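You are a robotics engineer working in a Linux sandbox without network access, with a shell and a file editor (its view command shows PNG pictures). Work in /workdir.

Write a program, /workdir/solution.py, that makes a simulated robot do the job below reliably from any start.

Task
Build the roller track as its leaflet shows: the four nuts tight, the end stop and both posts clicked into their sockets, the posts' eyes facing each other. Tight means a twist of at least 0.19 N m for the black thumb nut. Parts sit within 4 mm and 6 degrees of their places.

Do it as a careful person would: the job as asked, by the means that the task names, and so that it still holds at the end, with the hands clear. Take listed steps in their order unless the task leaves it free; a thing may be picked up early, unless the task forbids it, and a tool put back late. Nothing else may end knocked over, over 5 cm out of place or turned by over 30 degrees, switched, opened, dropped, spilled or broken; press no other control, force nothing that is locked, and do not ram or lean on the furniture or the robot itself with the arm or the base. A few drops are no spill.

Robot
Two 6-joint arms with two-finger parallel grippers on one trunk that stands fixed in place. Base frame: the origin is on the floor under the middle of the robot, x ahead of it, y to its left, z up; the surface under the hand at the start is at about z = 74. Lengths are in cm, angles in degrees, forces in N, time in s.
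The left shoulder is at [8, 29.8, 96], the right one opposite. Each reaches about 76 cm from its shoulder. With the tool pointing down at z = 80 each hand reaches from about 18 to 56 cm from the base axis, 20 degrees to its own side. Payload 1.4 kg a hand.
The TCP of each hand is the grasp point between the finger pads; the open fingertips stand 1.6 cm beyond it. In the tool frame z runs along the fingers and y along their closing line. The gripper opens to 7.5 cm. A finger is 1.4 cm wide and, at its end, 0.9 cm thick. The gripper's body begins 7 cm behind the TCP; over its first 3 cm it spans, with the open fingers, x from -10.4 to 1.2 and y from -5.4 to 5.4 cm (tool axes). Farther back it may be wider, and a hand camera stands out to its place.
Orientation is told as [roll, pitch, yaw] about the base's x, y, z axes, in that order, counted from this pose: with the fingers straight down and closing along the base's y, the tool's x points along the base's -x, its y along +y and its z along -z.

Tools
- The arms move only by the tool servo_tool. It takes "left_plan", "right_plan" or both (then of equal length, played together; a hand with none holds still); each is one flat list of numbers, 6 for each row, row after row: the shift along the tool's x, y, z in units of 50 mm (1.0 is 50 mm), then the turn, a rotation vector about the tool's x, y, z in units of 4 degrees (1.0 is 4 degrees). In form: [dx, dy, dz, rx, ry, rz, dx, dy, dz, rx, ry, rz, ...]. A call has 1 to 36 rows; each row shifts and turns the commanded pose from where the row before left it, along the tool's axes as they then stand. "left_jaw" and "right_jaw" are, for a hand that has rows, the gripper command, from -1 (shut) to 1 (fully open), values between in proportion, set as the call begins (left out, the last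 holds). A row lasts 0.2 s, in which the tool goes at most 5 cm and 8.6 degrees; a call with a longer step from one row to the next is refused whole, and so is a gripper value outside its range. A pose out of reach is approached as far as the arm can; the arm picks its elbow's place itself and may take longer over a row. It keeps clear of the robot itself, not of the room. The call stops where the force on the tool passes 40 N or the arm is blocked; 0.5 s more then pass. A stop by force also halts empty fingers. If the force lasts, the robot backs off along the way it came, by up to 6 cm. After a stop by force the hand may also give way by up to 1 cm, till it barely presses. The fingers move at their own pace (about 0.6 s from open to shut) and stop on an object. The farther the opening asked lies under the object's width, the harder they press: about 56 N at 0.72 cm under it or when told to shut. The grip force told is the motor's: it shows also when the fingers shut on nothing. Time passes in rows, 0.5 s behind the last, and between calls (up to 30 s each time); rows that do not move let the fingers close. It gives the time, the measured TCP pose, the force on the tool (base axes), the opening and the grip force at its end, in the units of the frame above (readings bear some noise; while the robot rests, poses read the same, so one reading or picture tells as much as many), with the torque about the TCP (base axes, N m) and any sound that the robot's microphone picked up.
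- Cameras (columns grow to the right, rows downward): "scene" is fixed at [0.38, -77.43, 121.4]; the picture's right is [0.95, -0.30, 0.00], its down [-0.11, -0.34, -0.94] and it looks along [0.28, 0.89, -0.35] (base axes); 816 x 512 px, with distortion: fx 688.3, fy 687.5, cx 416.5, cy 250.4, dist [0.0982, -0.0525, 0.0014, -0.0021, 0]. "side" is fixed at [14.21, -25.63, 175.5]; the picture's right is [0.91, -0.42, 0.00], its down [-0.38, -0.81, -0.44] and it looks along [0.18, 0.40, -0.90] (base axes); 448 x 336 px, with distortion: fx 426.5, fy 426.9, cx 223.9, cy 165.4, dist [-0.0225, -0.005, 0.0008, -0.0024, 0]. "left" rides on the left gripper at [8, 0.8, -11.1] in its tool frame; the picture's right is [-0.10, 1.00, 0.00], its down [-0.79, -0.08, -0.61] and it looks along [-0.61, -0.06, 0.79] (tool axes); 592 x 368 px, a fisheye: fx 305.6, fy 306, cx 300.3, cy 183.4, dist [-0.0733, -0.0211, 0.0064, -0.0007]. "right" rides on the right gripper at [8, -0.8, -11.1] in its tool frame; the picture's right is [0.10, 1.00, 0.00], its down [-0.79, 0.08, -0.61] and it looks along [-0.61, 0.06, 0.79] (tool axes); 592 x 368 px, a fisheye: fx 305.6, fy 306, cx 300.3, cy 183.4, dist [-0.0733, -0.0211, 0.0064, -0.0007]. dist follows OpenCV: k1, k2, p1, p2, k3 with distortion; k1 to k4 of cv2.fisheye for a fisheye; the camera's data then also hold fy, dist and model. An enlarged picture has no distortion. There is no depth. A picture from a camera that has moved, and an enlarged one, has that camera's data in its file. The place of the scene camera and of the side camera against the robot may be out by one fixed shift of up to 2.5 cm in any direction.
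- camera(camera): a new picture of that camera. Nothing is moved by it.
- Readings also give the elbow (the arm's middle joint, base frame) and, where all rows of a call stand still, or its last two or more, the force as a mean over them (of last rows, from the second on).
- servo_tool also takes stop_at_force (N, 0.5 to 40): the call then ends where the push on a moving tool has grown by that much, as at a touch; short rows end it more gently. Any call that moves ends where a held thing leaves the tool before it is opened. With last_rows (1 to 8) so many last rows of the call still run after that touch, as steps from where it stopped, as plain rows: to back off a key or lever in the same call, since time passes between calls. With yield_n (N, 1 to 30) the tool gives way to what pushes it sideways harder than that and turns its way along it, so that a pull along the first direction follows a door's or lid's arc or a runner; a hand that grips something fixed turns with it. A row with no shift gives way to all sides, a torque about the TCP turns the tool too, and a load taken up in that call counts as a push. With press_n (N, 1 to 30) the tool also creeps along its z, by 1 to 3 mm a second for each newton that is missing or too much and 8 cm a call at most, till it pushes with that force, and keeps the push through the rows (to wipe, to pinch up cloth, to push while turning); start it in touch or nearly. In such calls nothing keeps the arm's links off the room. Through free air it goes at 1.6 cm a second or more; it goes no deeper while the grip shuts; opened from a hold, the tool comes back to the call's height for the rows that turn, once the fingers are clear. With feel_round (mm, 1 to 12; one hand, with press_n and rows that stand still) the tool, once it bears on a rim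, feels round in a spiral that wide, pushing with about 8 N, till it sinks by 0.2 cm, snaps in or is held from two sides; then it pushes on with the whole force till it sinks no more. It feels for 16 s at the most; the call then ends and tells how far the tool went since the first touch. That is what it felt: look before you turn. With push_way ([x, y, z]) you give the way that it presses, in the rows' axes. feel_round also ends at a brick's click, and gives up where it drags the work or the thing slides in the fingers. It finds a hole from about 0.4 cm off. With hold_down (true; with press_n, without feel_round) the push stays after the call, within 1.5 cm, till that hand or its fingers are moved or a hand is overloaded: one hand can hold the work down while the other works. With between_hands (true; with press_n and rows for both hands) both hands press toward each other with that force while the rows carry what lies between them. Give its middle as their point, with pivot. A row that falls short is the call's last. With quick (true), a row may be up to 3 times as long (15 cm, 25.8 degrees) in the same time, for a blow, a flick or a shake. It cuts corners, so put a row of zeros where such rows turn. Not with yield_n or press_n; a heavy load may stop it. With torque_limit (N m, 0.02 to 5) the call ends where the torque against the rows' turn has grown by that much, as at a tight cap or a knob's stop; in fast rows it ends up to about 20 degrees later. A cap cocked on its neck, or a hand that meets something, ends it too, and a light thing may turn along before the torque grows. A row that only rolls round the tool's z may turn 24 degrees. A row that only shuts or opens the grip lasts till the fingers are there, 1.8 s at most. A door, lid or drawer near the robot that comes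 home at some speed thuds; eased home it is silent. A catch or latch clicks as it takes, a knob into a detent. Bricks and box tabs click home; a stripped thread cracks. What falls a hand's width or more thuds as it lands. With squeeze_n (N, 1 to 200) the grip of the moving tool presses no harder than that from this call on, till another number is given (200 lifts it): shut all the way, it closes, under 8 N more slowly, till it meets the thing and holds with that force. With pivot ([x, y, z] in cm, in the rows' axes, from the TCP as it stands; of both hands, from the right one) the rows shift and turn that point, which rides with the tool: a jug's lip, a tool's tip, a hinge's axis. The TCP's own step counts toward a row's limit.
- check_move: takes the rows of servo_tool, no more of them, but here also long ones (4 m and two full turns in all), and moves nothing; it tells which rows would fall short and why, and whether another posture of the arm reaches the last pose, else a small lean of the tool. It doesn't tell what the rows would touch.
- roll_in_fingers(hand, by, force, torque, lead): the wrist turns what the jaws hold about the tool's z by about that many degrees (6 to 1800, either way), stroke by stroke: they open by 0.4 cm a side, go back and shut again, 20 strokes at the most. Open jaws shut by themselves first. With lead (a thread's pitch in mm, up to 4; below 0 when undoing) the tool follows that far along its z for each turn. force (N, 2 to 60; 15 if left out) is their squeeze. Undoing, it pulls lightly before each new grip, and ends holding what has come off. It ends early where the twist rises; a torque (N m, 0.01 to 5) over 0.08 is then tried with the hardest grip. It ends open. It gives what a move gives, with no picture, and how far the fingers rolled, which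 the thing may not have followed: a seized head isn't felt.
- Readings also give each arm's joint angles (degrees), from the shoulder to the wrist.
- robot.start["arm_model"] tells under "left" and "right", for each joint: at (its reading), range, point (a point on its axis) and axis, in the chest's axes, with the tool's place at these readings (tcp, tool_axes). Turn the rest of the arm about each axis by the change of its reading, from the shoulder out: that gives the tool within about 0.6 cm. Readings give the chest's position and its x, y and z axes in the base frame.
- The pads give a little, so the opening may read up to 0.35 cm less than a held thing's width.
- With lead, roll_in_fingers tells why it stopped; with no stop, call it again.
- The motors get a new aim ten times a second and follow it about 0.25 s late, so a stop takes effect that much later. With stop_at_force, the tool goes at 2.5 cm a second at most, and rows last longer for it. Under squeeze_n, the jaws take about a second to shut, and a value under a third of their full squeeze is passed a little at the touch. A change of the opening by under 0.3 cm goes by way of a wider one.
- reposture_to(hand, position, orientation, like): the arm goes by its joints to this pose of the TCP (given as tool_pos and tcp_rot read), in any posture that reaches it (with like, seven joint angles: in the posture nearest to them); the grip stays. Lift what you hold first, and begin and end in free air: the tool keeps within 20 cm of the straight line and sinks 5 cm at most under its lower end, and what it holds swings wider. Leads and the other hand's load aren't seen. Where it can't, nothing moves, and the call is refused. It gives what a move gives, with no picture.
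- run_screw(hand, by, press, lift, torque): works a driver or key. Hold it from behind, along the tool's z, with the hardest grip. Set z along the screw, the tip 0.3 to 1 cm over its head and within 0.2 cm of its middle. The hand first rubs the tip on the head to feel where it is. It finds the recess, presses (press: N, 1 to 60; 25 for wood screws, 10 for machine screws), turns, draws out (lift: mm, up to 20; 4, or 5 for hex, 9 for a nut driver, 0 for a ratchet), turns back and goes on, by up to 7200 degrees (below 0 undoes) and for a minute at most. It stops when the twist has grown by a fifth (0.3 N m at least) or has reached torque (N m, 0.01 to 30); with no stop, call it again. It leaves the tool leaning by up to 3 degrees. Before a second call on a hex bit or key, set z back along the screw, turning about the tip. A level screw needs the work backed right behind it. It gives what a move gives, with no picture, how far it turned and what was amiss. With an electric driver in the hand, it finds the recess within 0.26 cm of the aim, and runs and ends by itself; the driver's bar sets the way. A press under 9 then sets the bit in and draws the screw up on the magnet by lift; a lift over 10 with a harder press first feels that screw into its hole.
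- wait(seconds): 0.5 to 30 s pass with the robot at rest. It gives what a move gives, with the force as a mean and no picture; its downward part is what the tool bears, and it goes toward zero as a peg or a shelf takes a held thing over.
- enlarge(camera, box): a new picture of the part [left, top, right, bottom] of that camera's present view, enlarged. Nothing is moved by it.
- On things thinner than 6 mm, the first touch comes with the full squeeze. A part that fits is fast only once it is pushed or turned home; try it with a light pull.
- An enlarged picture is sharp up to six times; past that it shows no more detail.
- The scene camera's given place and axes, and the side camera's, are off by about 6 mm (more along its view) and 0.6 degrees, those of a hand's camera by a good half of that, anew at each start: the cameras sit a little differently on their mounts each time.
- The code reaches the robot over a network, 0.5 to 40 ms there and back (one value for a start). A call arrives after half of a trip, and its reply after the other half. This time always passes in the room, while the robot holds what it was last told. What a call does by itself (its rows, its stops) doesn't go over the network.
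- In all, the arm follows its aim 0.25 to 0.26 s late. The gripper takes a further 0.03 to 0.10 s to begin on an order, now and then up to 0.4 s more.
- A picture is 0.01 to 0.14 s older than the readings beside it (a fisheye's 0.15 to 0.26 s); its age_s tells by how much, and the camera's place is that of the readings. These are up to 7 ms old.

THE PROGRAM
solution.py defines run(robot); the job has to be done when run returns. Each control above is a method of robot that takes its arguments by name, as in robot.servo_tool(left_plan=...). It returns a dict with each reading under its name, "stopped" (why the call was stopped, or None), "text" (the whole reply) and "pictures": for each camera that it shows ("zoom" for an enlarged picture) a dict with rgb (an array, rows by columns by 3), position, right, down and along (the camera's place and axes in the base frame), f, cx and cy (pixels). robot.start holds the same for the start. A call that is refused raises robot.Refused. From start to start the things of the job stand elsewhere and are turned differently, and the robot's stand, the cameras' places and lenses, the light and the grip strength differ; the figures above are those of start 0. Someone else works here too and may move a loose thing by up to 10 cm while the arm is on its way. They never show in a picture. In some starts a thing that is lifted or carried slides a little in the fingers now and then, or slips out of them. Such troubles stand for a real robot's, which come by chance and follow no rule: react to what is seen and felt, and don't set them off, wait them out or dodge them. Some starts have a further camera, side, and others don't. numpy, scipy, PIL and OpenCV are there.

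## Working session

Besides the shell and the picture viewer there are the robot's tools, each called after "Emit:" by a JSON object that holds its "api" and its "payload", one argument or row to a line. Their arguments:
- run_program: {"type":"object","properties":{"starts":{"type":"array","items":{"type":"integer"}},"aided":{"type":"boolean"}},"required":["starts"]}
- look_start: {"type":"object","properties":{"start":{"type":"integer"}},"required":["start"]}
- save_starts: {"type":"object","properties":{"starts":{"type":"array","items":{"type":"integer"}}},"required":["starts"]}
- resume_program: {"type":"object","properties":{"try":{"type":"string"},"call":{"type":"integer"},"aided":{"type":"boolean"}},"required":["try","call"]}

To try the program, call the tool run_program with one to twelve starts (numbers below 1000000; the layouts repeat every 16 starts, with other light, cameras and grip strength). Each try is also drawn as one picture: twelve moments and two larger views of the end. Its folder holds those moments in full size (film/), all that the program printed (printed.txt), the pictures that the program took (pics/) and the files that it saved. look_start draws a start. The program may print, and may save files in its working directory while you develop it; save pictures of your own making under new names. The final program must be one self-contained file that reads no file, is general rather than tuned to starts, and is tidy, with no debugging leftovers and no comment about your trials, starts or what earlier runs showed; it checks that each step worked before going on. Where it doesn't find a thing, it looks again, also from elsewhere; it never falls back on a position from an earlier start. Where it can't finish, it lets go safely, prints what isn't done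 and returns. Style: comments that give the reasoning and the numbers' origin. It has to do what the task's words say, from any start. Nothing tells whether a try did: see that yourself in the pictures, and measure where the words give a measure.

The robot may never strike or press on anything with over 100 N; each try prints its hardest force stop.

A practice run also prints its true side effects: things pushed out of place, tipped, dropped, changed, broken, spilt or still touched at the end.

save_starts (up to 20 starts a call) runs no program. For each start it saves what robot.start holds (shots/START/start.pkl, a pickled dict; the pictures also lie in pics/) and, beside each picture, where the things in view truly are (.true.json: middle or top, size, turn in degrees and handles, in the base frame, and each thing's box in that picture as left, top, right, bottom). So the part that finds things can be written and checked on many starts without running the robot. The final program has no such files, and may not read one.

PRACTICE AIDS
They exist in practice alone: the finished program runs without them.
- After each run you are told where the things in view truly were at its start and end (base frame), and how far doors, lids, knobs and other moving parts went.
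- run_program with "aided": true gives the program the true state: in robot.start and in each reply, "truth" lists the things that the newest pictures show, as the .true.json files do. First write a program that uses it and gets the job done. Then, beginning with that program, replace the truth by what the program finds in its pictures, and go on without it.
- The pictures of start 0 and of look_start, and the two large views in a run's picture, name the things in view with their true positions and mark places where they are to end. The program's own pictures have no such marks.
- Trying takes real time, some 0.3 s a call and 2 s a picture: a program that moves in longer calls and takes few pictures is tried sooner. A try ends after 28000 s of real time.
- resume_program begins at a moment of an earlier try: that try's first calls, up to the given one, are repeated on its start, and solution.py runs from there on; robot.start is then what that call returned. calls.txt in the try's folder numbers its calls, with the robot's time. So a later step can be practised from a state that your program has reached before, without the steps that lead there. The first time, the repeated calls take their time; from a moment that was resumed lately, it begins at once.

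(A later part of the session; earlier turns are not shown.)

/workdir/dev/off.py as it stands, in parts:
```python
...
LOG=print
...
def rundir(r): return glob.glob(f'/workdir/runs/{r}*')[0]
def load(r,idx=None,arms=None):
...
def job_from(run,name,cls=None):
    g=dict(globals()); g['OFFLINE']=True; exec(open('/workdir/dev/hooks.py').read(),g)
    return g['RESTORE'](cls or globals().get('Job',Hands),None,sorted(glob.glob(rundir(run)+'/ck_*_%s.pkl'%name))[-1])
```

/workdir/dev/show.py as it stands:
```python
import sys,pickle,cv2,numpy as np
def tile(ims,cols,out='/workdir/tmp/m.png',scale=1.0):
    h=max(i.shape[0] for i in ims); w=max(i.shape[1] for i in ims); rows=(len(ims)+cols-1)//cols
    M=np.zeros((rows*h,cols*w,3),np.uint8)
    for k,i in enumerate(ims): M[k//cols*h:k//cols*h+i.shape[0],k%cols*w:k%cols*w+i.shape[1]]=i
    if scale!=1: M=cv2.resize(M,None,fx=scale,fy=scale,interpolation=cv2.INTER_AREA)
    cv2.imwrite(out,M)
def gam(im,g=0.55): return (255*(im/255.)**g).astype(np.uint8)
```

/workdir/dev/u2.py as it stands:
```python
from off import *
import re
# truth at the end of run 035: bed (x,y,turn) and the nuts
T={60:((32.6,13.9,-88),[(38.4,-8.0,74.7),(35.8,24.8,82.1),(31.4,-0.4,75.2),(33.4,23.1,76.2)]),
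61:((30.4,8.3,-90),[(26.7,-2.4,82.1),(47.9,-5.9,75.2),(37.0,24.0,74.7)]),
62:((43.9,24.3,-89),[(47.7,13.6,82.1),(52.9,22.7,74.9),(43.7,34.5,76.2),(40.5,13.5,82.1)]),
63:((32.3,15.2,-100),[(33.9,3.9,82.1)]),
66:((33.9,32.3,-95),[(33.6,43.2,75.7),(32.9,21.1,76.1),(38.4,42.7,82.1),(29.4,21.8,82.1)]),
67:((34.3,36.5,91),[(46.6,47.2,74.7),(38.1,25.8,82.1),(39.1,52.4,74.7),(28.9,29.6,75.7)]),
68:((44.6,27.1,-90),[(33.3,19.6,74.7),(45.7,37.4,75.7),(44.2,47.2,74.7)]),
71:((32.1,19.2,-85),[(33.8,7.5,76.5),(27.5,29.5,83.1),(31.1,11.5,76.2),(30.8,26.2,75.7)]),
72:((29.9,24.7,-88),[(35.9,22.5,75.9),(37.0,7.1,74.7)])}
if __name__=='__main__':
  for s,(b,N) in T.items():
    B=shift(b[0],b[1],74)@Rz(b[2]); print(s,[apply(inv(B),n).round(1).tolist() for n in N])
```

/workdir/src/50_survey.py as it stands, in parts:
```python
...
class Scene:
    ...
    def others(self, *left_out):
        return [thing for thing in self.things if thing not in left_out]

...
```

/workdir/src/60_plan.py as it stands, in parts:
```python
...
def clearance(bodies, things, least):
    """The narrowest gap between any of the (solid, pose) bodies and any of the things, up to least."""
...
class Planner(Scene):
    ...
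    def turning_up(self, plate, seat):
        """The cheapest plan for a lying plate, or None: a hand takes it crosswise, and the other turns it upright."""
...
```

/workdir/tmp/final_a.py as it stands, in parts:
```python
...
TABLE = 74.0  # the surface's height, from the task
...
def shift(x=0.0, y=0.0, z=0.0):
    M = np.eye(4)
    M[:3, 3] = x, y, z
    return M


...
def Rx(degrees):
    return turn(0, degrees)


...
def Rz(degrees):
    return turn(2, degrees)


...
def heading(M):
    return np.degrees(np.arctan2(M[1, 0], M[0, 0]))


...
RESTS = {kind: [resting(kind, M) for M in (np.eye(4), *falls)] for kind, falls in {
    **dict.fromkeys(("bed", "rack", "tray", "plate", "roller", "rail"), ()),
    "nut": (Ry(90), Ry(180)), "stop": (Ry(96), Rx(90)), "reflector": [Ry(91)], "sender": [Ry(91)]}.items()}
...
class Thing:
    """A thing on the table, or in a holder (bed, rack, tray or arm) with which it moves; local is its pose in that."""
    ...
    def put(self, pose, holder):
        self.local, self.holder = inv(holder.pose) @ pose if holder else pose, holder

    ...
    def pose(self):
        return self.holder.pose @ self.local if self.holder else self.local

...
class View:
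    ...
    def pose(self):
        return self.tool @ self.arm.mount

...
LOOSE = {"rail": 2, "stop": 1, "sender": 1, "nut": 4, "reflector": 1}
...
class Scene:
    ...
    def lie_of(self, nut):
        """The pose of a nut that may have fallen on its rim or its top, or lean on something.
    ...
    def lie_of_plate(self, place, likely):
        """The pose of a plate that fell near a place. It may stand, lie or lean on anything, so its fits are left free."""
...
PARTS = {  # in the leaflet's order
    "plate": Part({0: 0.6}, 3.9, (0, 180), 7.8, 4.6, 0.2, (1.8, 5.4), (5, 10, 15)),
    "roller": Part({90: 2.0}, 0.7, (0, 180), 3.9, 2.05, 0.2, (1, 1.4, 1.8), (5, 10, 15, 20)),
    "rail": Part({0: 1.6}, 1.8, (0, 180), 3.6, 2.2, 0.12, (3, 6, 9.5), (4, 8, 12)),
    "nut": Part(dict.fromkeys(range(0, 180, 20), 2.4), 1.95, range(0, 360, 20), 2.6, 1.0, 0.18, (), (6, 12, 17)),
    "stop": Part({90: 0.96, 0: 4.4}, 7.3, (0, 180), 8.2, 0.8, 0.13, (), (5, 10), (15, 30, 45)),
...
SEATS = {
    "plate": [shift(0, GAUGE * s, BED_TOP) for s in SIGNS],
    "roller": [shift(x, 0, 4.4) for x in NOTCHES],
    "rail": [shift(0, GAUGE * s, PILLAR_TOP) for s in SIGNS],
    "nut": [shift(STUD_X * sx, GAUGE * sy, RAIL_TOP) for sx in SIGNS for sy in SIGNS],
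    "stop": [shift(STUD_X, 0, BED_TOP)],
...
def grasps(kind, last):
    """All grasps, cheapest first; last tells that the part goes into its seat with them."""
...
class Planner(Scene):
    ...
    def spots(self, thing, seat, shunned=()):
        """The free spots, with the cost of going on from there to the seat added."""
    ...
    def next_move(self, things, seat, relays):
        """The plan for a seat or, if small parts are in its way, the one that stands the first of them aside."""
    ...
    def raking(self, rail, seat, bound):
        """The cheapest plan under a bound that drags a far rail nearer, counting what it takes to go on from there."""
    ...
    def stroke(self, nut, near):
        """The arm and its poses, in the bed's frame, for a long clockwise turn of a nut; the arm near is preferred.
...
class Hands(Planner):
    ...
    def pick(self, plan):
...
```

```bash
cd /workdir && cat > dev/lint.py <<'EOF'
import ast, builtins, symtable, re, sys
src=open('/workdir/solution.py').read(); tree=ast.parse(src)
top=symtable.symtable(src,'s','exec')
glob={s.get_name() for s in top.get_symbols() if s.is_assigned() or s.is_imported() or s.is_namespace()}
used=set()
def walk(t,path):
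    for s in t.get_symbols():
        n=s.get_name()
        if s.is_referenced() and (s.is_global() or t is top):
            used.add(n)
            if n not in glob and not hasattr(builtins,n): print('undefined',n,path)
        if t.get_type()=='function' and s.is_local() and not s.is_referenced() and n not in('_','self','.0'):
            def free(c): return any((x.get_name()==n and x.is_free()) for x in c.get_symbols()) or any(free(k) for k in c.get_children())
            if not any(free(c) for c in t.get_children()): print('unused local',n,path)
    for c in t.get_children(): walk(c,path+'.'+c.get_name())
walk(top,'')
print('unused globals',glob-used)
loads={n.attr for n in ast.walk(tree) if isinstance(n,ast.Attribute) and isinstance(n.ctx,ast.Load)}
stores={n.attr for n in ast.walk(tree) if isinstance(n,ast.Attribute) and isinstance(n.ctx,ast.Store)}
meth={f.name for c in ast.walk(tree) if isinstance(c,ast.ClassDef) for f in c.body if isinstance(f,ast.FunctionDef)}
print('never read',(stores|meth)-loads)
own={n.attr for n in ast.walk(tree) if isinstance(n,ast.Attribute) and isinstance(n.value,ast.Name) and n.value.id in('self','arm','plan','thing','grasp','view','fit','part')}
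print('never set',own-stores-meth)
print([l for l in src.split('\n') if re.search(r'open\(|LOG|pickle|truth|\btrial|start \d|\bruns? \d',l)])
EOF
python3 dev/lint.py; ls dev | head -100; ls runs | tail -30; sed -n 1,40p dev/w.py
```

```text
unused local ring .drum
unused local pillar .bed_pieces
unused local wall .bed_pieces
unused local notch .teeth
unused local cuts .finger_solids
unused local s .finger_solids
unused local width .gripper
unused local hue .View.sort_colours
unused local move .Match.__init__
unused local a .spread
unused local b .spread
unused local reach .spread
unused local things .best_fit
unused local views .best_fit
unused local doubt .best_fit
unused local others .best_fit
unused local frame .best_fit
unused local reach .best_fit
unused local size .edge_score
unused local clear .edge_score
unused local across .edge_score
unused local yellow .lengthwise
unused local at .Arm.travel
unused local q .Arm.jacobian
unused local point .Arm.jacobian
unused local tool .sight
unused local begun .calibrate
unused local robot .Scene.__init__
unused local left_out .Scene.others
unused local turns .Scene.look_closer
unused local doubt .Scene.lie_of
unused local grips .ways
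unused local period .ways
unused local pitch .ways
unused local lie .ways
unused local height .ways
unused local beyond .ways
unused local arm .approach
unused local M .approach
unused local width .approach
unused local depth .approach
unused local pull .drawing
unused local perched .Planner.crowding
unused local P .Planner.hiding
unused local eye .Planner.hiding
unused local seat .Planner.seatings
unused local M .Planner.spots.onward
unused local goals .Planner.turning_up
unused local behind .Planner.drags
unused local places .Hands.berths
unused local view .Job.inspect
unused globals {'run'}
never read set()
never set set()
[]
__pycache__
ba.py
base.py
ck.sh
d1.py
d10.py
d11.py
d12.py
d13.py
d14.py
d15.py
d16.py
d17.py
d18.py
d19.py
d2.py
d20.py
d21.py
d22.py
d23.py
d24.py
d25.py
d26.py
d27.py
d28.py
d29.py
d3.py
d30.py
d31.py
d32.py
d4.py
d5.py
d6.py
d7.py
d8.py
d9.py
drop.py
dv.py
e10.py
e11.py
e12.py
e13.py
e14.py
e15.py
e16.py
e17.py
e18.py
e19.py
e2.py
e20.py
e21.py
e22.py
e23.py
e24.py
e3.py
e4.py
e5.py
e6.py
e7.py
e8.py
e9.py
e_survey.py
ends.py
f1.py
f2.py
f3.py
g1.py
g2.py
g3.py
hooks.py
k1.py
k2.py
k3.py
kin0.py
lg.sh
lint.py
models0.py
n1.py
n2.py
n3.py
n4.py
off.py
p1.py
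p2.py
p3.py
pall.sh
plot.py
prof.py
prof2.py
q1.py
q2.py
q3.py
q4.py
q5.py
s1.py
s2.py
s3.py
show.py
t.py
t1.py
034_start71
034_start72
035_start60
035_start61
035_start62
035_start63
035_start64
035_start66
035_start67
035_start68
035_start71
035_start72
036_start60
036_start61
036_start62
036_start65
036_start66
036_start67
036_start68
036_start69
036_start71
036_start72
037_start60
037_start61
037_start62
037_start65
037_start66
037_start67
037_start68
037_start71
from off import *
# w.py run:idx ... : views from several runs, with things as known at that time
a=sys.argv[1:]; sc=.66; bare='-b' in a; a=[x for x in a if x!='-b']
if '-s' in a: i=a.index('-s'); sc=float(a[i+1]); del a[i:i+2]
ims=[]
for x in a:
    r,i=x.split(':'); r=r.replace('/','_start')
    for v in load(r,list(map(int,i.split(',')))): ims.append(draw(v,[] if bare else v.things,sc,label='%s %d'%(r[-2:],v.index)))
tile(ims,2 if len(ims)<5 else 3 if len(ims)<10 else 4)
```

```bash
cd /workdir && python3 - <<'EOF'
import dis, builtins, types
ns={}; co=compile(open('solution.py').read(),'s','exec'); exec(co,ns)
def walk(c):
    ins=list(dis.get_instructions(c))
    for i in ins:
        if i.opname in('LOAD_GLOBAL',) and i.argval not in ns and not hasattr(builtins,i.argval): print('undefined',i.argval,c.co_name)
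    st={i.argval for i in ins if i.opname in('STORE_FAST',)}|set(c.co_varnames[:c.co_argcount]); ld={i.argval for i in ins if i.opname in('LOAD_FAST','LOAD_FAST_CHECK','LOAD_DEREF','LOAD_CLOSURE')}
    u=st-ld-{'_','self','.0'}
    if u: print('unused',u,c.co_name)
    for k in c.co_consts:
        if isinstance(k,types.CodeType): walk(k)
walk(co)
EOF
cat dev/off.py; grep -l "lie_of_plate\|turning_up" dev/*.py; grep -l "fetching\|perched" dev/*.py; grep -l "raking" dev/*.py; ls runs/037_start60 runs/036_start60 | head -60
```

```text
unused {'P'} <module>
unused {'x', 'y'} shift
unused {'one', 'zero', 'x'} ramp
unused {'x', 'y'} box
unused {'r', 'z', 'ring'} drum
unused {'k', 'corners'} __init__
unused {'P'} gap
unused {'P'} hides
unused {'P'} bed_pieces
unused {'s', 'x', 'notch'} teeth
unused {'up', 'along'} on_leaflet
unused {'up', 'along'} leaflet_solid
unused {'middle'} resting
unused {'near', 'far', 'cuts'} finger_solids
unused {'s', 'f', 'width'} gripper
unused {'solid', 'local', 'holder'} __init__
unused {'reach'} colour
unused {'middle', 'Q'} sort_colours
unused {'xx'} edges
unused {'px', 'image'} sample
unused {'rim', 'drawn'} outline
unused {'move'} __init__
unused {'miss', 'sigma'} weigh
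unused {'miss', 'move'} equations
unused {'share'} __init__
unused {'reach'} spread
unused {'others', 'things', 'views', 'frame'} best_fit
unused {'b', 'i', 'a'} finger_outline
unused {'ok', 'shifts'} find_mount
unused {'M'} guise
unused {'Q', 'size', 'image', 'spread'} colour_score
unused {'spread'} edge_score
unused {'allowed', 'out'} candidates
unused {'best', 'x'} lengthwise
unused {'x', 'y'} hand_pose
unused {'v'} picture_pose
unused {'shoulder'} joints
unused {'key'} __init__
unused {'q'} play
unused {'i'} line
unused {'pace'} slide
unused {'rest', 'width'} jaws
unused {'width'} bodies
unused {'solid', 'inward', 'W'} raised
unused {'q', 'lead', 'point'} bear
unused {'J', 'gain'} nudge
unused {'half', 'ends', 'K', 'u'} zoom
unused {'M', 'J', 'kind'} sight
unused {'view', 'x', 'arm', 'begun', 'kind'} calibrate
unused {'b', 'a', 'kind'} unpack
unused {'places'} errors
unused {'side', 'robot'} __init__
unused {'arm'} other
unused {'M'} go
unused {'yaw'} survey
unused {'gap', 'thing'} vacant
unused {'yaw'} perched_nut
unused {'x', 'y'} gather
unused {'turns'} look_closer
unused {'place', 'fits'} lie_of_plate
unused {'operation', 'cells'} mark_off
unused {'height', 'widths', 'rolls', 'entry', 'offsets', 'clear'} __init__
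unused {'a'} <genexpr>
unused {'corners', 'back', 'M'} clearance
unused {'raised', 'at'} __init__
unused {'width'} __init__
unused {'height', 'yaw', 'pitch', 'beyond', 'lie'} ways
unused {'cost', 'grasp', 'thing', 'arm'} __init__
unused {'bodies'} tightness
unused {'body'} approach
unused {'k', 'pull'} drawing
unused {'arm'} strain
unused {'arm'} reaching
unused {'arm'} room
unused {'M', 'arm'} hiding
unused {'arm'} best_goal
unused {'own', 'key'} cheapest
unused {'k'} free_spots
unused {'a'} <genexpr>
unused {'cost', 'M'} spots
unused {'M', 'grasp'} onward
unused {'seat'} plan
unused {'seat'} next_move
unused {'arm'} leaning
unused {'pose', 'grasp', 'thing'} taking
unused {'M'} putting
unused {'seat'} righting
unused {'fixed', 'x', 'seat'} fetching
unused {'N', 'solid', 'lie'} passing
unused {'ends', 'pitch', 'offset'} turning_up
unused {'finger'} hooks
unused {'near', 'merit', 'yaw', 'swing'} stroke
unused {'view', 'x', 'starts', 'group'} locate
unused {'places'} berths
unused {'yaw'} seek
unused {'doubt', 'starts'} see_grip
unused {'points'} watch
unused {'starts'} take_over
unused {'seat'} misfit
unused {'x', 'y'} over_seat
unused {'x', 'wiggle', 'y'} click
unused {'earlier', 'b', 'a'} tighten
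unused {'pull'} carry_out
unused {'seat'} fill
unused {'view'} inspect
import os; os.environ['OMP_NUM_THREADS']=os.environ['OPENBLAS_NUM_THREADS']='1'
import pickle,glob,time,sys,numpy as np,cv2
from show import tile,gam
OFFLINE=True
exec(compile(''.join(open(f).read() for f in sorted(glob.glob('/workdir/src/*.py'))),'src','exec'))
np.set_printoptions(suppress=True,precision=2,linewidth=200)
LOG=print
START=pickle.load(open('/workdir/shots/0/start.pkl','rb')); TRUTH=pickle.load(open('/workdir/tmp/truth.pkl','rb'))
class _R: start=START
def rundir(r): return glob.glob(f'/workdir/runs/{r}*')[0]
def load(r,idx=None,arms=None):
    d=rundir(r); fs=sorted(glob.glob(d+'/pics/*_zoom.png'),key=lambda f:int(os.path.basename(f).split('_')[0])); ms=sorted(int(os.path.basename(f)[:-4]) for f in glob.glob(d+'/views/*.pkl')); out=[]
    for i,f in zip(ms,fs[-len(ms):] if len(fs)>len(ms) else fs):
        if idx is not None and i not in idx: continue
        m=pickle.load(open(f'{d}/views/{i}.pkl','rb'))
        a=Arm(_R,m['side']) if arms is None else arms.setdefault(m['side'],Arm(_R,m['side']))
        for k in('told_mount','mount','offsets','base','width'): setattr(a,k,m[k])
        a.lash=m.get('lash',np.zeros(6)); a.white=m.get('white'); a.told_base=m.get('told_base',m['base']); a.first=m.get('first',a.first); a.errors=m.get('errors',a.errors)
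        v=View(a,{**m['pic'],'rgb':np.ascontiguousarray(cv2.imread(f)[:,:,::-1])}); v.meta=m; v.index=i
        v.things=[Thing(k,p) for k,p in m['things']]; out.append(v)
        for t,h in zip(v.things,m.get('holders',[])):
            if h is not None: t.put(t.pose,v.things[h])
        a.read=v.read; a.lash=np.zeros(6); a.fix=m.get('fix',np.eye(4))
        for M,w,h in m.get('other',[]):
            if h is not None:
                v.fix=a.fix; v.beside=gripper(M,w,SOLID_FINGERS)+[(CAMERA,M)]
                f=Fit([v.things[0]]+[t for t in v.things if t.holder is v.things[0]],[v],(1.5,1.5,1.5,.8,.8,.8),(1,.5,.2,.08),v.things); v.fix=inv(f.move)@v.fix
        if m.get('hi') is not None: a.held=v.things[m['hi']]; a.held.put(v.tool@m['held'][1],a)
    return out
def draw(v,items=(),scale=1,g=0.8,label=None):
    im=cv2.resize(gam(v.rgb[:,:,::-1],g),None,fx=scale,fy=scale,interpolation=cv2.INTER_CUBIC if scale>1 else cv2.INTER_AREA)
    for t in items:
        m=Match(v,[t],np.eye(4),0.05,[x for x in items if x is not t])
        if not len(m.P): continue
        w=m.hits(np.eye(4))
        for p,k in zip(m.px,w): cv2.circle(im,tuple(np.round(((p+.5)*scale-.5)*8).astype(int)),7,(0,255,0) if k>0.3 else (255,0,255),-1,cv2.LINE_AA,3)
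    cv2.putText(im,label or str(v.index),(3,14),0,.5,(0,0,255),1,cv2.LINE_AA); return im
def job_from(run,name,cls=None):
    g=dict(globals()); g['OFFLINE']=True; exec(open('/workdir/dev/hooks.py').read(),g)
    return g['RESTORE'](cls or globals().get('Job',Hands),None,sorted(glob.glob(rundir(run)+'/ck_*_%s.pkl'%name))[-1])
dev/s3.py
dev/u3.py
dev/u7.py
dev/e9.py
runs/036_start60:
arm.txt
calls.txt
ck_353.90_trouble.pkl
ck_483.70_rails.pkl
ck_511.60_na.pkl
film
film.png
log.txt
pics
printed.txt
solution.py
views

runs/037_start60:
arm.txt
calls.txt
ck_167.00_nb.pkl
ck_346.60_nc.pkl
ck_44.80_na.pkl
film
film.png
log.txt
pics
printed.txt
solution.py
views
```

```bash
cd /workdir/dev && cat u3.py | head -30; grep -n "plate" ../runs/03[245]*/log.txt | grep -v "locate\|PLAN\|placed\|CHECK\|truth" | head; grep -n " lie " ../runs/037*/log.txt | head -5; grep -n "RAKE" ../runs/032*/log.txt | head -3; ls ../runs/032_start4[0-9]/ck_*survey*
```

```text
from off import *
import re
exec(open('s1.py').read().split("SOLIDS['lying")[0].split('import re')[1]); exec(open('u2.py').read().split("if __name")[0].split('import re')[1])
SOLIDS['perched nut']=SOLIDS['nut']
LOOKS['perched nut']=(0,0.4,[("dark",drum([(0.6,0.9)],6)),("busy",drum([(1.1,0.9)],8))])
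C=cases('035','n'); ims=[]
for i in map(int,sys.argv[1:]):
    d,name,idx=C[i]; job,thing,V=case(d,name,idx,'nut'); t0=time.time(); N=np.array(T[int(d[-2:])][1])
    H=[t for t in job.things if t.kind in BARE]; G=[]
    for r,rest in enumerate(RESTS['nut']):
        G+=[('t%d'%r,'nut',M) for M in candidates('nut',V,lambda P: job.vacant(P,job.things),6,rest,0.15)]
        for lift in (0.9,1.7,5.2):
            G+=[('p%d/%.1f'%(r,lift),'perched nut',M) for M in candidates('perched nut',V,lambda P: ~job.vacant(P,H),4,shift(z=lift)@rest,0.15)]
    t1=time.time(); R=sorted(((n,*vouch(k,V,M,job.things)) for n,k,M in G),key=lambda x:-x[1])
    print(i,d[-2:],name,'%.0f %.0f'%(t1-t0,time.time()-t1),' '.join('%s:%.2f(%.1f)'%(n,s,norm(N-Thing('nut',M).middle).min()) for n,s,M in R[:9]),flush=True)
../runs/032_start62/log.txt:82:[201.8 v32] TROUBLE the plate slipped out of the fingers 
../runs/032_start62/log.txt:86:[208.9 v34] plate [(0.22, array([71.1, 25.4, 74. ])), (0.2, array([69. , 31.7, 74. ])), (0.2, array([69. , 21.4, 74. ]))]
../runs/032_start62/log.txt:93:[230.9 v37] plate [(0.21, array([69.8, 29.6, 74. ])), (0.21, array([71.3, 15.7, 74. ])), (0.19, array([69.3, 18.3, 74. ]))]
../runs/032_start62/log.txt:104:[261.6 v42] plate [(0.21, array([71.9, 16. , 74. ])), (0.21, array([68.7, 28.6, 74. ])), (0.16, array([69.9, 21. , 74. ]))]
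../runs/032_start62/log.txt:107:[278.1 v43] SOUGHT plate [72.89 17.67 76.3 ] 0.03
../runs/032_start62/log.txt:108:[278.1 v43] TROUBLE the plate cannot be brought to its seat from where it seems to be 
../runs/032_start62/log.txt:112:[286.5 v45] plate [(0.25, array([73.1, 17.8, 74. ])), (0.21, array([69. , 26.5, 74. ])), (0.21, array([61. , 26.3, 74.9]))]
../runs/032_start62/log.txt:125:[316.2 v51] plate [(0.25, array([73.1, 17.8, 74. ])), (0.21, array([70.9, 13.3, 74. ])), (0.18, array([71.7, 16.6, 74. ]))]
../runs/032_start62/log.txt:132:[344.2 v54] plate [(0.24, array([73.1, 17.8, 74. ])), (0.21, array([71.1, 13.5, 74. ])), (0.17, array([71.7, 16.6, 74. ]))]
../runs/032_start62/log.txt:143:[380.2 v59] plate [(0.23, array([73.4, 17.2, 74. ])), (0.15, array([70.3, 20.8, 74. ])), (0.15, array([61. , 26.3, 74.9]))]
../runs/037_start60/log.txt:24:[71.7 v10] lie [(339, 0, True), (297, 9, True), (104, 90, False), (55, 89, False), (219, 0, False), (214, 9, False)]
../runs/037_start60/log.txt:37:[132.8 v15] lie [(332, 0, True), (298, 8, True), (145, 90, True), (113, 82, True), (248, 0, False), (214, 12, False)]
../runs/037_start60/log.txt:60:[190.4 v25] lie [(358, 0, True), (292, 8, True), (119, 90, False), (77, 79, True), (231, 0, False), (243, 9, False)]
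../runs/037_start60/log.txt:79:[250.2 v33] lie [(122, 0, True), (133, 8, True), (129, 90, False), (167, 74, True), (113, 0, False), (125, 8, False)]
../runs/037_start60/log.txt:98:[312.0 v42] lie [(341, 0, True), (305, 8, True), (119, 90, True), (132, 82, False), (259, 0, False), (242, 9, False)]
../runs/032_start65/log.txt:417:[800.9 v156] RAKE right 4.21 [67.56 -9.54 74.59] [-8.88 -1.97  2.04] 34.00 [65.2  -9.12] -12.00
../runs/032_start68/log.txt:302:[526.0 v113] RAKE left 5.81 [67.35  0.63 74.59] [ 8.61 -2.32  2.13] 34.00 [63.8   0.09] 18.00
../runs/032_start69/log.txt:436:[647.8 v166] RAKE left 16.32 [67.9  13.46 74.57] [-2.61 -1.87  2.09] 48.00 [64.31 13.6 ] -18.00ls: cannot access '../runs/032_start4[0-9]/ck_*survey*': No such file or directory
```

```bash
cd /workdir/dev && grep -n "^\[[0-9. v]*\] plate [0-9]" ../runs/03[3456]*/log.txt | head -5; ls ../runs/032_start65/ck_* ../runs/032_start62/ck_*; cat > eq.py <<'EOF'
import os; os.environ['OMP_NUM_THREADS']=os.environ['OPENBLAS_NUM_THREADS']='1'
import sys,glob,pickle,time,re
import numpy as np
src=open('off.py').read().replace("''.join(open(f).read() for f in sorted(glob.glob('/workdir/src/*.py')))","open(%r).read()"%sys.argv[1])
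exec(src)
def d(p): return p and (round(float(p.cost),3),p.arm.side,p.thing.kind,None if p.goal is None else p.goal[:3,3].round(2).tolist(),len(p.bodies))
job=job_from('032_start65','roller6'); parts=[t for t in job.things if t.kind=='rail']
print('rail',d(job.raking(parts[0],SEATS['rail'][0],30)),d(job.raking(parts[1],SEATS['rail'][0],30)),d(job.next_move(parts,SEATS['rail'][0],0)))
nut=[t for t in job.things if t.kind=='nut'][0]; M=nut.local
nut.local=job.bed.pose@shift(-8,6,0.95); print('fetch',d(job.next_move([nut],SEATS['nut'][0],0)))
nut.local=job.bed.pose@shift(-10,0,0.95); print('fetch',d(job.next_move([nut],SEATS['nut'][0],0)))
nut.local=shift(*M[:2,3],TABLE)@RESTS['nut'][1]; print('right',d(job.next_move([nut],SEATS['nut'][0],0)))
nut.local=SEATS['nut'][0]; nut.holder=job.bed; a,p=job.stroke(nut,job.arms[0]); print('stroke',a.side,len(p),p[0][:3,3])
job=job_from('032_start65','survey'); plate=[t for t in job.things if t.kind=='plate'][0]
plate.put(shift(*job.spots([t for t in job.things if t.kind=='rail'][0],SEATS['rail'][0])[0][1][:2,3],TABLE+0.3)@Rx(90)@shift(z=-2.3),None)
print('turn',d(job.next_move([plate],SEATS['plate'][0],0)))
for k in PARTS: g=grasps(k,True); print(k,len(g),sum(i*x.pick.sum() for i,x in enumerate(g)).round(3),end='; ')
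V=load('037_start60',[9,10]); job=job_from('037_start60','na'); it=iter(V); job.close_view=lambda *a: next(it)
nut=[t for t in V[-1].things if t.kind=='nut']; L=open(rundir('037_start60')+'/log.txt').read()
P=np.array(re.search(r'SOUGHT nut \[(.*?)\]',L).group(1).split(),float); job.things=[t for t in V[-1].things if t.kind!='nut']
print('\nlie',job.lie_of(Thing('nut',shift(*P-(0,0,.7))))[:3].round(3).tolist())
V=load('032_start62',[33,34]); job=job_from('032_start62','trouble'); job.views=V; job.things=V[-1].things; job.close_view=lambda *a: V[0]
try: print('plate',job.lie_of_plate(job.things[0].middle*(1,1,0)+(0,0,75),[job.things[0].pose@SEATS['plate'][0]])[:3].round(3).tolist())
except Missing as e: print(e)
EOF
(time python3 eq.py ../tmp/final_a.py > ../tmp/a.txt 2>&1) 2>&1 | grep real & python3 eq.py ../solution.py > ../tmp/b.txt 2>&1; wait; cat ../tmp/b.txt; diff ../tmp/a.txt ../tmp/b.txt && echo same
```

```text
../runs/034_start60/log.txt:50:[63.2 v18] plate 266.72 0.81 518 [240, 241, 267] [29.2  14.19 77.29] 0.16
../runs/034_start61/log.txt:16:[35.7 v4] plate 237.93 0.70 594 [169, 171, 238] [34.12 12.   78.05] 0.64
../runs/034_start61/log.txt:60:[131.0 v21] plate 221.47 0.77 470 [130, 194, 221] [28.03  8.29 77.46] 3.10
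../runs/034_start62/log.txt:16:[33.6 v4] plate 164.25 0.58 584 [162, 163, 164] [53.67 23.92 76.12] 73.62
../runs/034_start62/log.txt:28:[87.4 v8] plate 140.43 0.55 557 [138, 138, 139] [52.97 24.33 76.43] 68.72
../runs/032_start62/ck_141.20_survey.pkl
../runs/032_start62/ck_187.60_plate0.pkl
../runs/032_start62/ck_201.80_trouble.pkl
../runs/032_start62/ck_278.10_trouble.pkl
../runs/032_start62/ck_580.80_trouble.pkl
../runs/032_start62/ck_682.50_trouble.pkl
../runs/032_start62/ck_737.90_trouble.pkl
../runs/032_start65/ck_1229.40_nut9.pkl
../runs/032_start65/ck_134.10_survey.pkl
../runs/032_start65/ck_1491.80_nut10.pkl
../runs/032_start65/ck_175.20_plate0.pkl
../runs/032_start65/ck_1874.40_nut11.pkl
../runs/032_start65/ck_198.80_trouble.pkl
../runs/032_start65/ck_2176.00_nut12.pkl
../runs/032_start65/ck_2233.00_stop13.pkl
../runs/032_start65/ck_2321.20_reflector14.pkl
../runs/032_start65/ck_2387.20_sender15.pkl
../runs/032_start65/ck_412.60_plate1.pkl
../runs/032_start65/ck_464.40_roller2.pkl
../runs/032_start65/ck_527.60_roller3.pkl
../runs/032_start65/ck_578.40_roller4.pkl
../runs/032_start65/ck_622.40_roller5.pkl
../runs/032_start65/ck_662.60_roller6.pkl
../runs/032_start65/ck_800.90_rail7.pkl
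../runs/032_start65/ck_909.00_trouble.pkl
../runs/032_start65/ck_971.90_rail8.pkl
real	0m56.454s
rail (8.19, 'left', 'rail', [62.02, -12.58, 74.02], 25) (18.043, 'right', 'rail', [68.13, -1.56, 74.01], 25) (4.713, 'right', 'rail', [39.69, -4.43, 74.64], 24)
fetch (6.401, 'left', 'nut', [45.5, 9.0, 74.0], 24)
fetch (10.186, 'left', 'nut', [45.1, 46.21, 74.15], 26)
right (2.92, 'left', 'nut', [39.85, 11.11, 75.21], 24)
stroke left 24 [10.8   3.6   8.95]
Traceback (most recent call last):
  File "/workdir/dev/eq.py", line 16, in <module>
    print('turn',d(job.next_move([plate],SEATS['plate'][0],0)))
                   ~~~~~~~~~~~~~^^^^^^^^^^^^^^^^^^^^^^^^^^^^^
  File "src", line 1770, in next_move
Astray: the plate cannot be brought to its seat from where it seems to be
10c10
<   File "src", line 1728, in next_move
---
>   File "src", line 1770, in next_move
```

```bash
cd /workdir/dev && python3 - <<'EOF'
s=open('eq.py').read()
i=s.index("job=job_from('032_start65','roller6')"); j=s.index("job=job_from('032_start65','survey')")
s=s[:i]+s[j:]
s=s.replace("plate.put(shift(*job.spots([t for t in job.things if t.kind=='rail'][0],SEATS['rail'][0])[0][1][:2,3],TABLE+0.3)@Rx(90)@shift(z=-2.3),None)","job.things=[t for t in job.things if t.kind not in LOOSE]; plate.put(shift(42,-22,TABLE+0.3)@Rx(90)@shift(z=-2.3),None)")
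s=s.replace("load('032_start62',[33,34]); job=job_from('032_start62','trouble')","load('034_start62',[3,4]); job=job_from('032_start62','trouble')").replace("job.things=V[-1].things; job.close_view=lambda *a: V[0]","job.things=V[-1].things; job.close_view=lambda *a: V[0]").replace("job.things[0].middle*(1,1,0)+(0,0,75)","np.array([52.,22,75])")
open('eq.py','w').write(s)
EOF
(python3 eq.py ../tmp/final_a.py > ../tmp/a.txt 2>&1) & python3 eq.py ../solution.py > ../tmp/b.txt 2>&1; wait; cat ../tmp/b.txt; diff ../tmp/a.txt ../tmp/b.txt && echo same
```

```text
Traceback (most recent call last):
  File "/workdir/dev/eq.py", line 9, in <module>
    print('turn',d(job.next_move([plate],SEATS['plate'][0],0)))
                   ~~~~~~~~~~~~~^^^^^^^^^^^^^^^^^^^^^^^^^^^^^
  File "src", line 1770, in next_move
Astray: the plate cannot be brought to its seat from where it seems to be
5c5
<   File "src", line 1728, in next_move
---
>   File "src", line 1770, in next_move
```

```bash
cd /workdir/dev && python3 - <<'EOF'
from off import *
job=job_from('032_start65','survey')
for t in job.things: print(t.kind,t.middle,round(heading(t.pose)))
plate=[t for t in job.things if t.kind=='plate'][0]
job.things=[t for t in job.things if t.kind not in LOOSE]
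for p in ((42,-22),(40,-10),(50,-10),(50,10),(45,40)):
  for a in (0,90):
    plate.put(shift(*p,TABLE+0.3)@Rz(a)@Rx(90)@shift(z=-2.3),None)
    r=job.turning_up(plate,SEATS['plate'][0]); print(p,a,round(clearance([(plate.solid,plate.pose)],job.others(plate),5),1),r and r.cost)
EOF
```

```text
bed [44.15 29.28 77.9 ] -93
tray [39.79 -4.52 75.25] 97
rack [59.86 21.03 75.09] 89
stand [10.2  0.  82.5] 0
plate [57.26 21.09 77.1 ] 89
plate [62.46 20.98 77.1 ] 89
roller [ 40.67 -11.67  76.  ] 97
roller [40.23 -8.1  76.  ] 97
roller [39.79 -4.52 76.  ] 97
roller [39.35 -0.95 76.  ] 97
roller [38.91  2.62 76.  ] 97
leaflet [79.53  5.19 87.84] 1
rail [62.1  -4.58 74.59] 89
rail [67.56 -9.54 74.59] 86
stop [ 48.01 -18.79  77.4 ] 31
sender [48.55 -4.65 78.19] 27
nut [41.21 11.14 74.7 ] -4
nut [ 48.16 -11.4   74.7 ] 1
nut [ 55.72 -16.27  74.7 ] 0
nut [57.74  2.18 74.72] -1
reflector [69.11 32.94 78.2 ] -55
panel [69.36 63.9  80.89] 1
leaflet [ 82.59 -47.39  87.84] 1
box [ 42.65 -26.39  75.14] 1
box [ 46.6  -36.06  75.14] 1
box [ 54.91 -26.64  75.14] 1
(42, -22) 0 -0.7 None
(42, -22) 90 -0.2 None
(40, -10) 0 -0.2 None
(40, -10) 90 -0.2 None
(50, -10) 0 -0.2 None
(50, -10) 90 2.2 None
(50, 10) 0 -0.3 3.7123702031602703
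(50, 10) 90 -0.4 4.003896424167694
(45, 40) 0 -0.4 None
(45, 40) 90 -0.4 6.189885931558935
```

```bash
cd /workdir/dev && sed -i 's/shift(42,-22,/shift(50,10,/' eq.py; (python3 eq.py ../tmp/final_a.py > ../tmp/a.txt 2>&1) & python3 eq.py ../solution.py > ../tmp/b.txt 2>&1; wait; cat ../tmp/b.txt; diff ../tmp/a.txt ../tmp/b.txt && echo same; df -h /workdir | tail -1; free -g; cd ..; sed -n '/^MOVES/,$p' solution.py | tail -30
```

```text
turn (3.712, 'left', 'plate', [47.74, 29.06, 75.0], 16)
plate 840 1354753.416; roller 1638 974217.409; rail 1176 1421102.667; nut 1512 2757730.85; stop 1008 3660108.535; reflector 840 2920866.228; sender 840 2920866.228; 
lie [[1.0, 0.0, 0.002, 32.039], [0.0, 1.0, -0.0, 25.352], [-0.002, 0.0, 1.0, 74.976]]
plate [[-0.358, 0.272, -0.893, 55.722], [-0.933, -0.079, 0.35, 23.113], [0.025, 0.959, 0.282, 75.475]]
same
/dev/vda        252G  7.3G   74G   9% /
               total        used        free      shared  buff/cache   available
Mem:               3           0           3           0           0           3
Swap:              0           0           0
            if doubtful:
                view = self.close_view(np.vstack([thing.bounds for thing in doubtful]), yaw, 3)
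                doubtful = [thing for thing in doubtful if not self.seated(thing, view)]
        return doubtful

    def clear(self):
        """Takes both hands away. What could not be put away is first lowered where it is, till it touches."""
        for arm in sorted(self.arms, key=lambda arm: not arm.held):
            if arm.held:
                arm.slide(shift(z=TABLE - arm.held.bounds[:, 2].min()) @ arm.pose, 0.5, stop_at_force=BEARING)
                self.release(arm, None)
            self.park(arm)


def run(robot):
    job, steps = Job(robot), [(kind, seat) for kind in PARTS for seat in SEATS[kind]]
    try:
        job.survey()
        while steps:
            job.fill(*steps[0])
            steps.pop(0)
        for thing in job.inspect():
            print("The last look does not show a %s in its seat." % thing.kind)
    except (Trouble, robot.Refused) as trouble:
        print("Stopped:", trouble)
    print("Not done: " + ", ".join(kind for kind, _ in steps) if steps else "All parts are put in.")
    try:
        job.clear()
    except (Trouble, robot.Refused) as trouble:
        print("The hands are not drawn back:", trouble)
```

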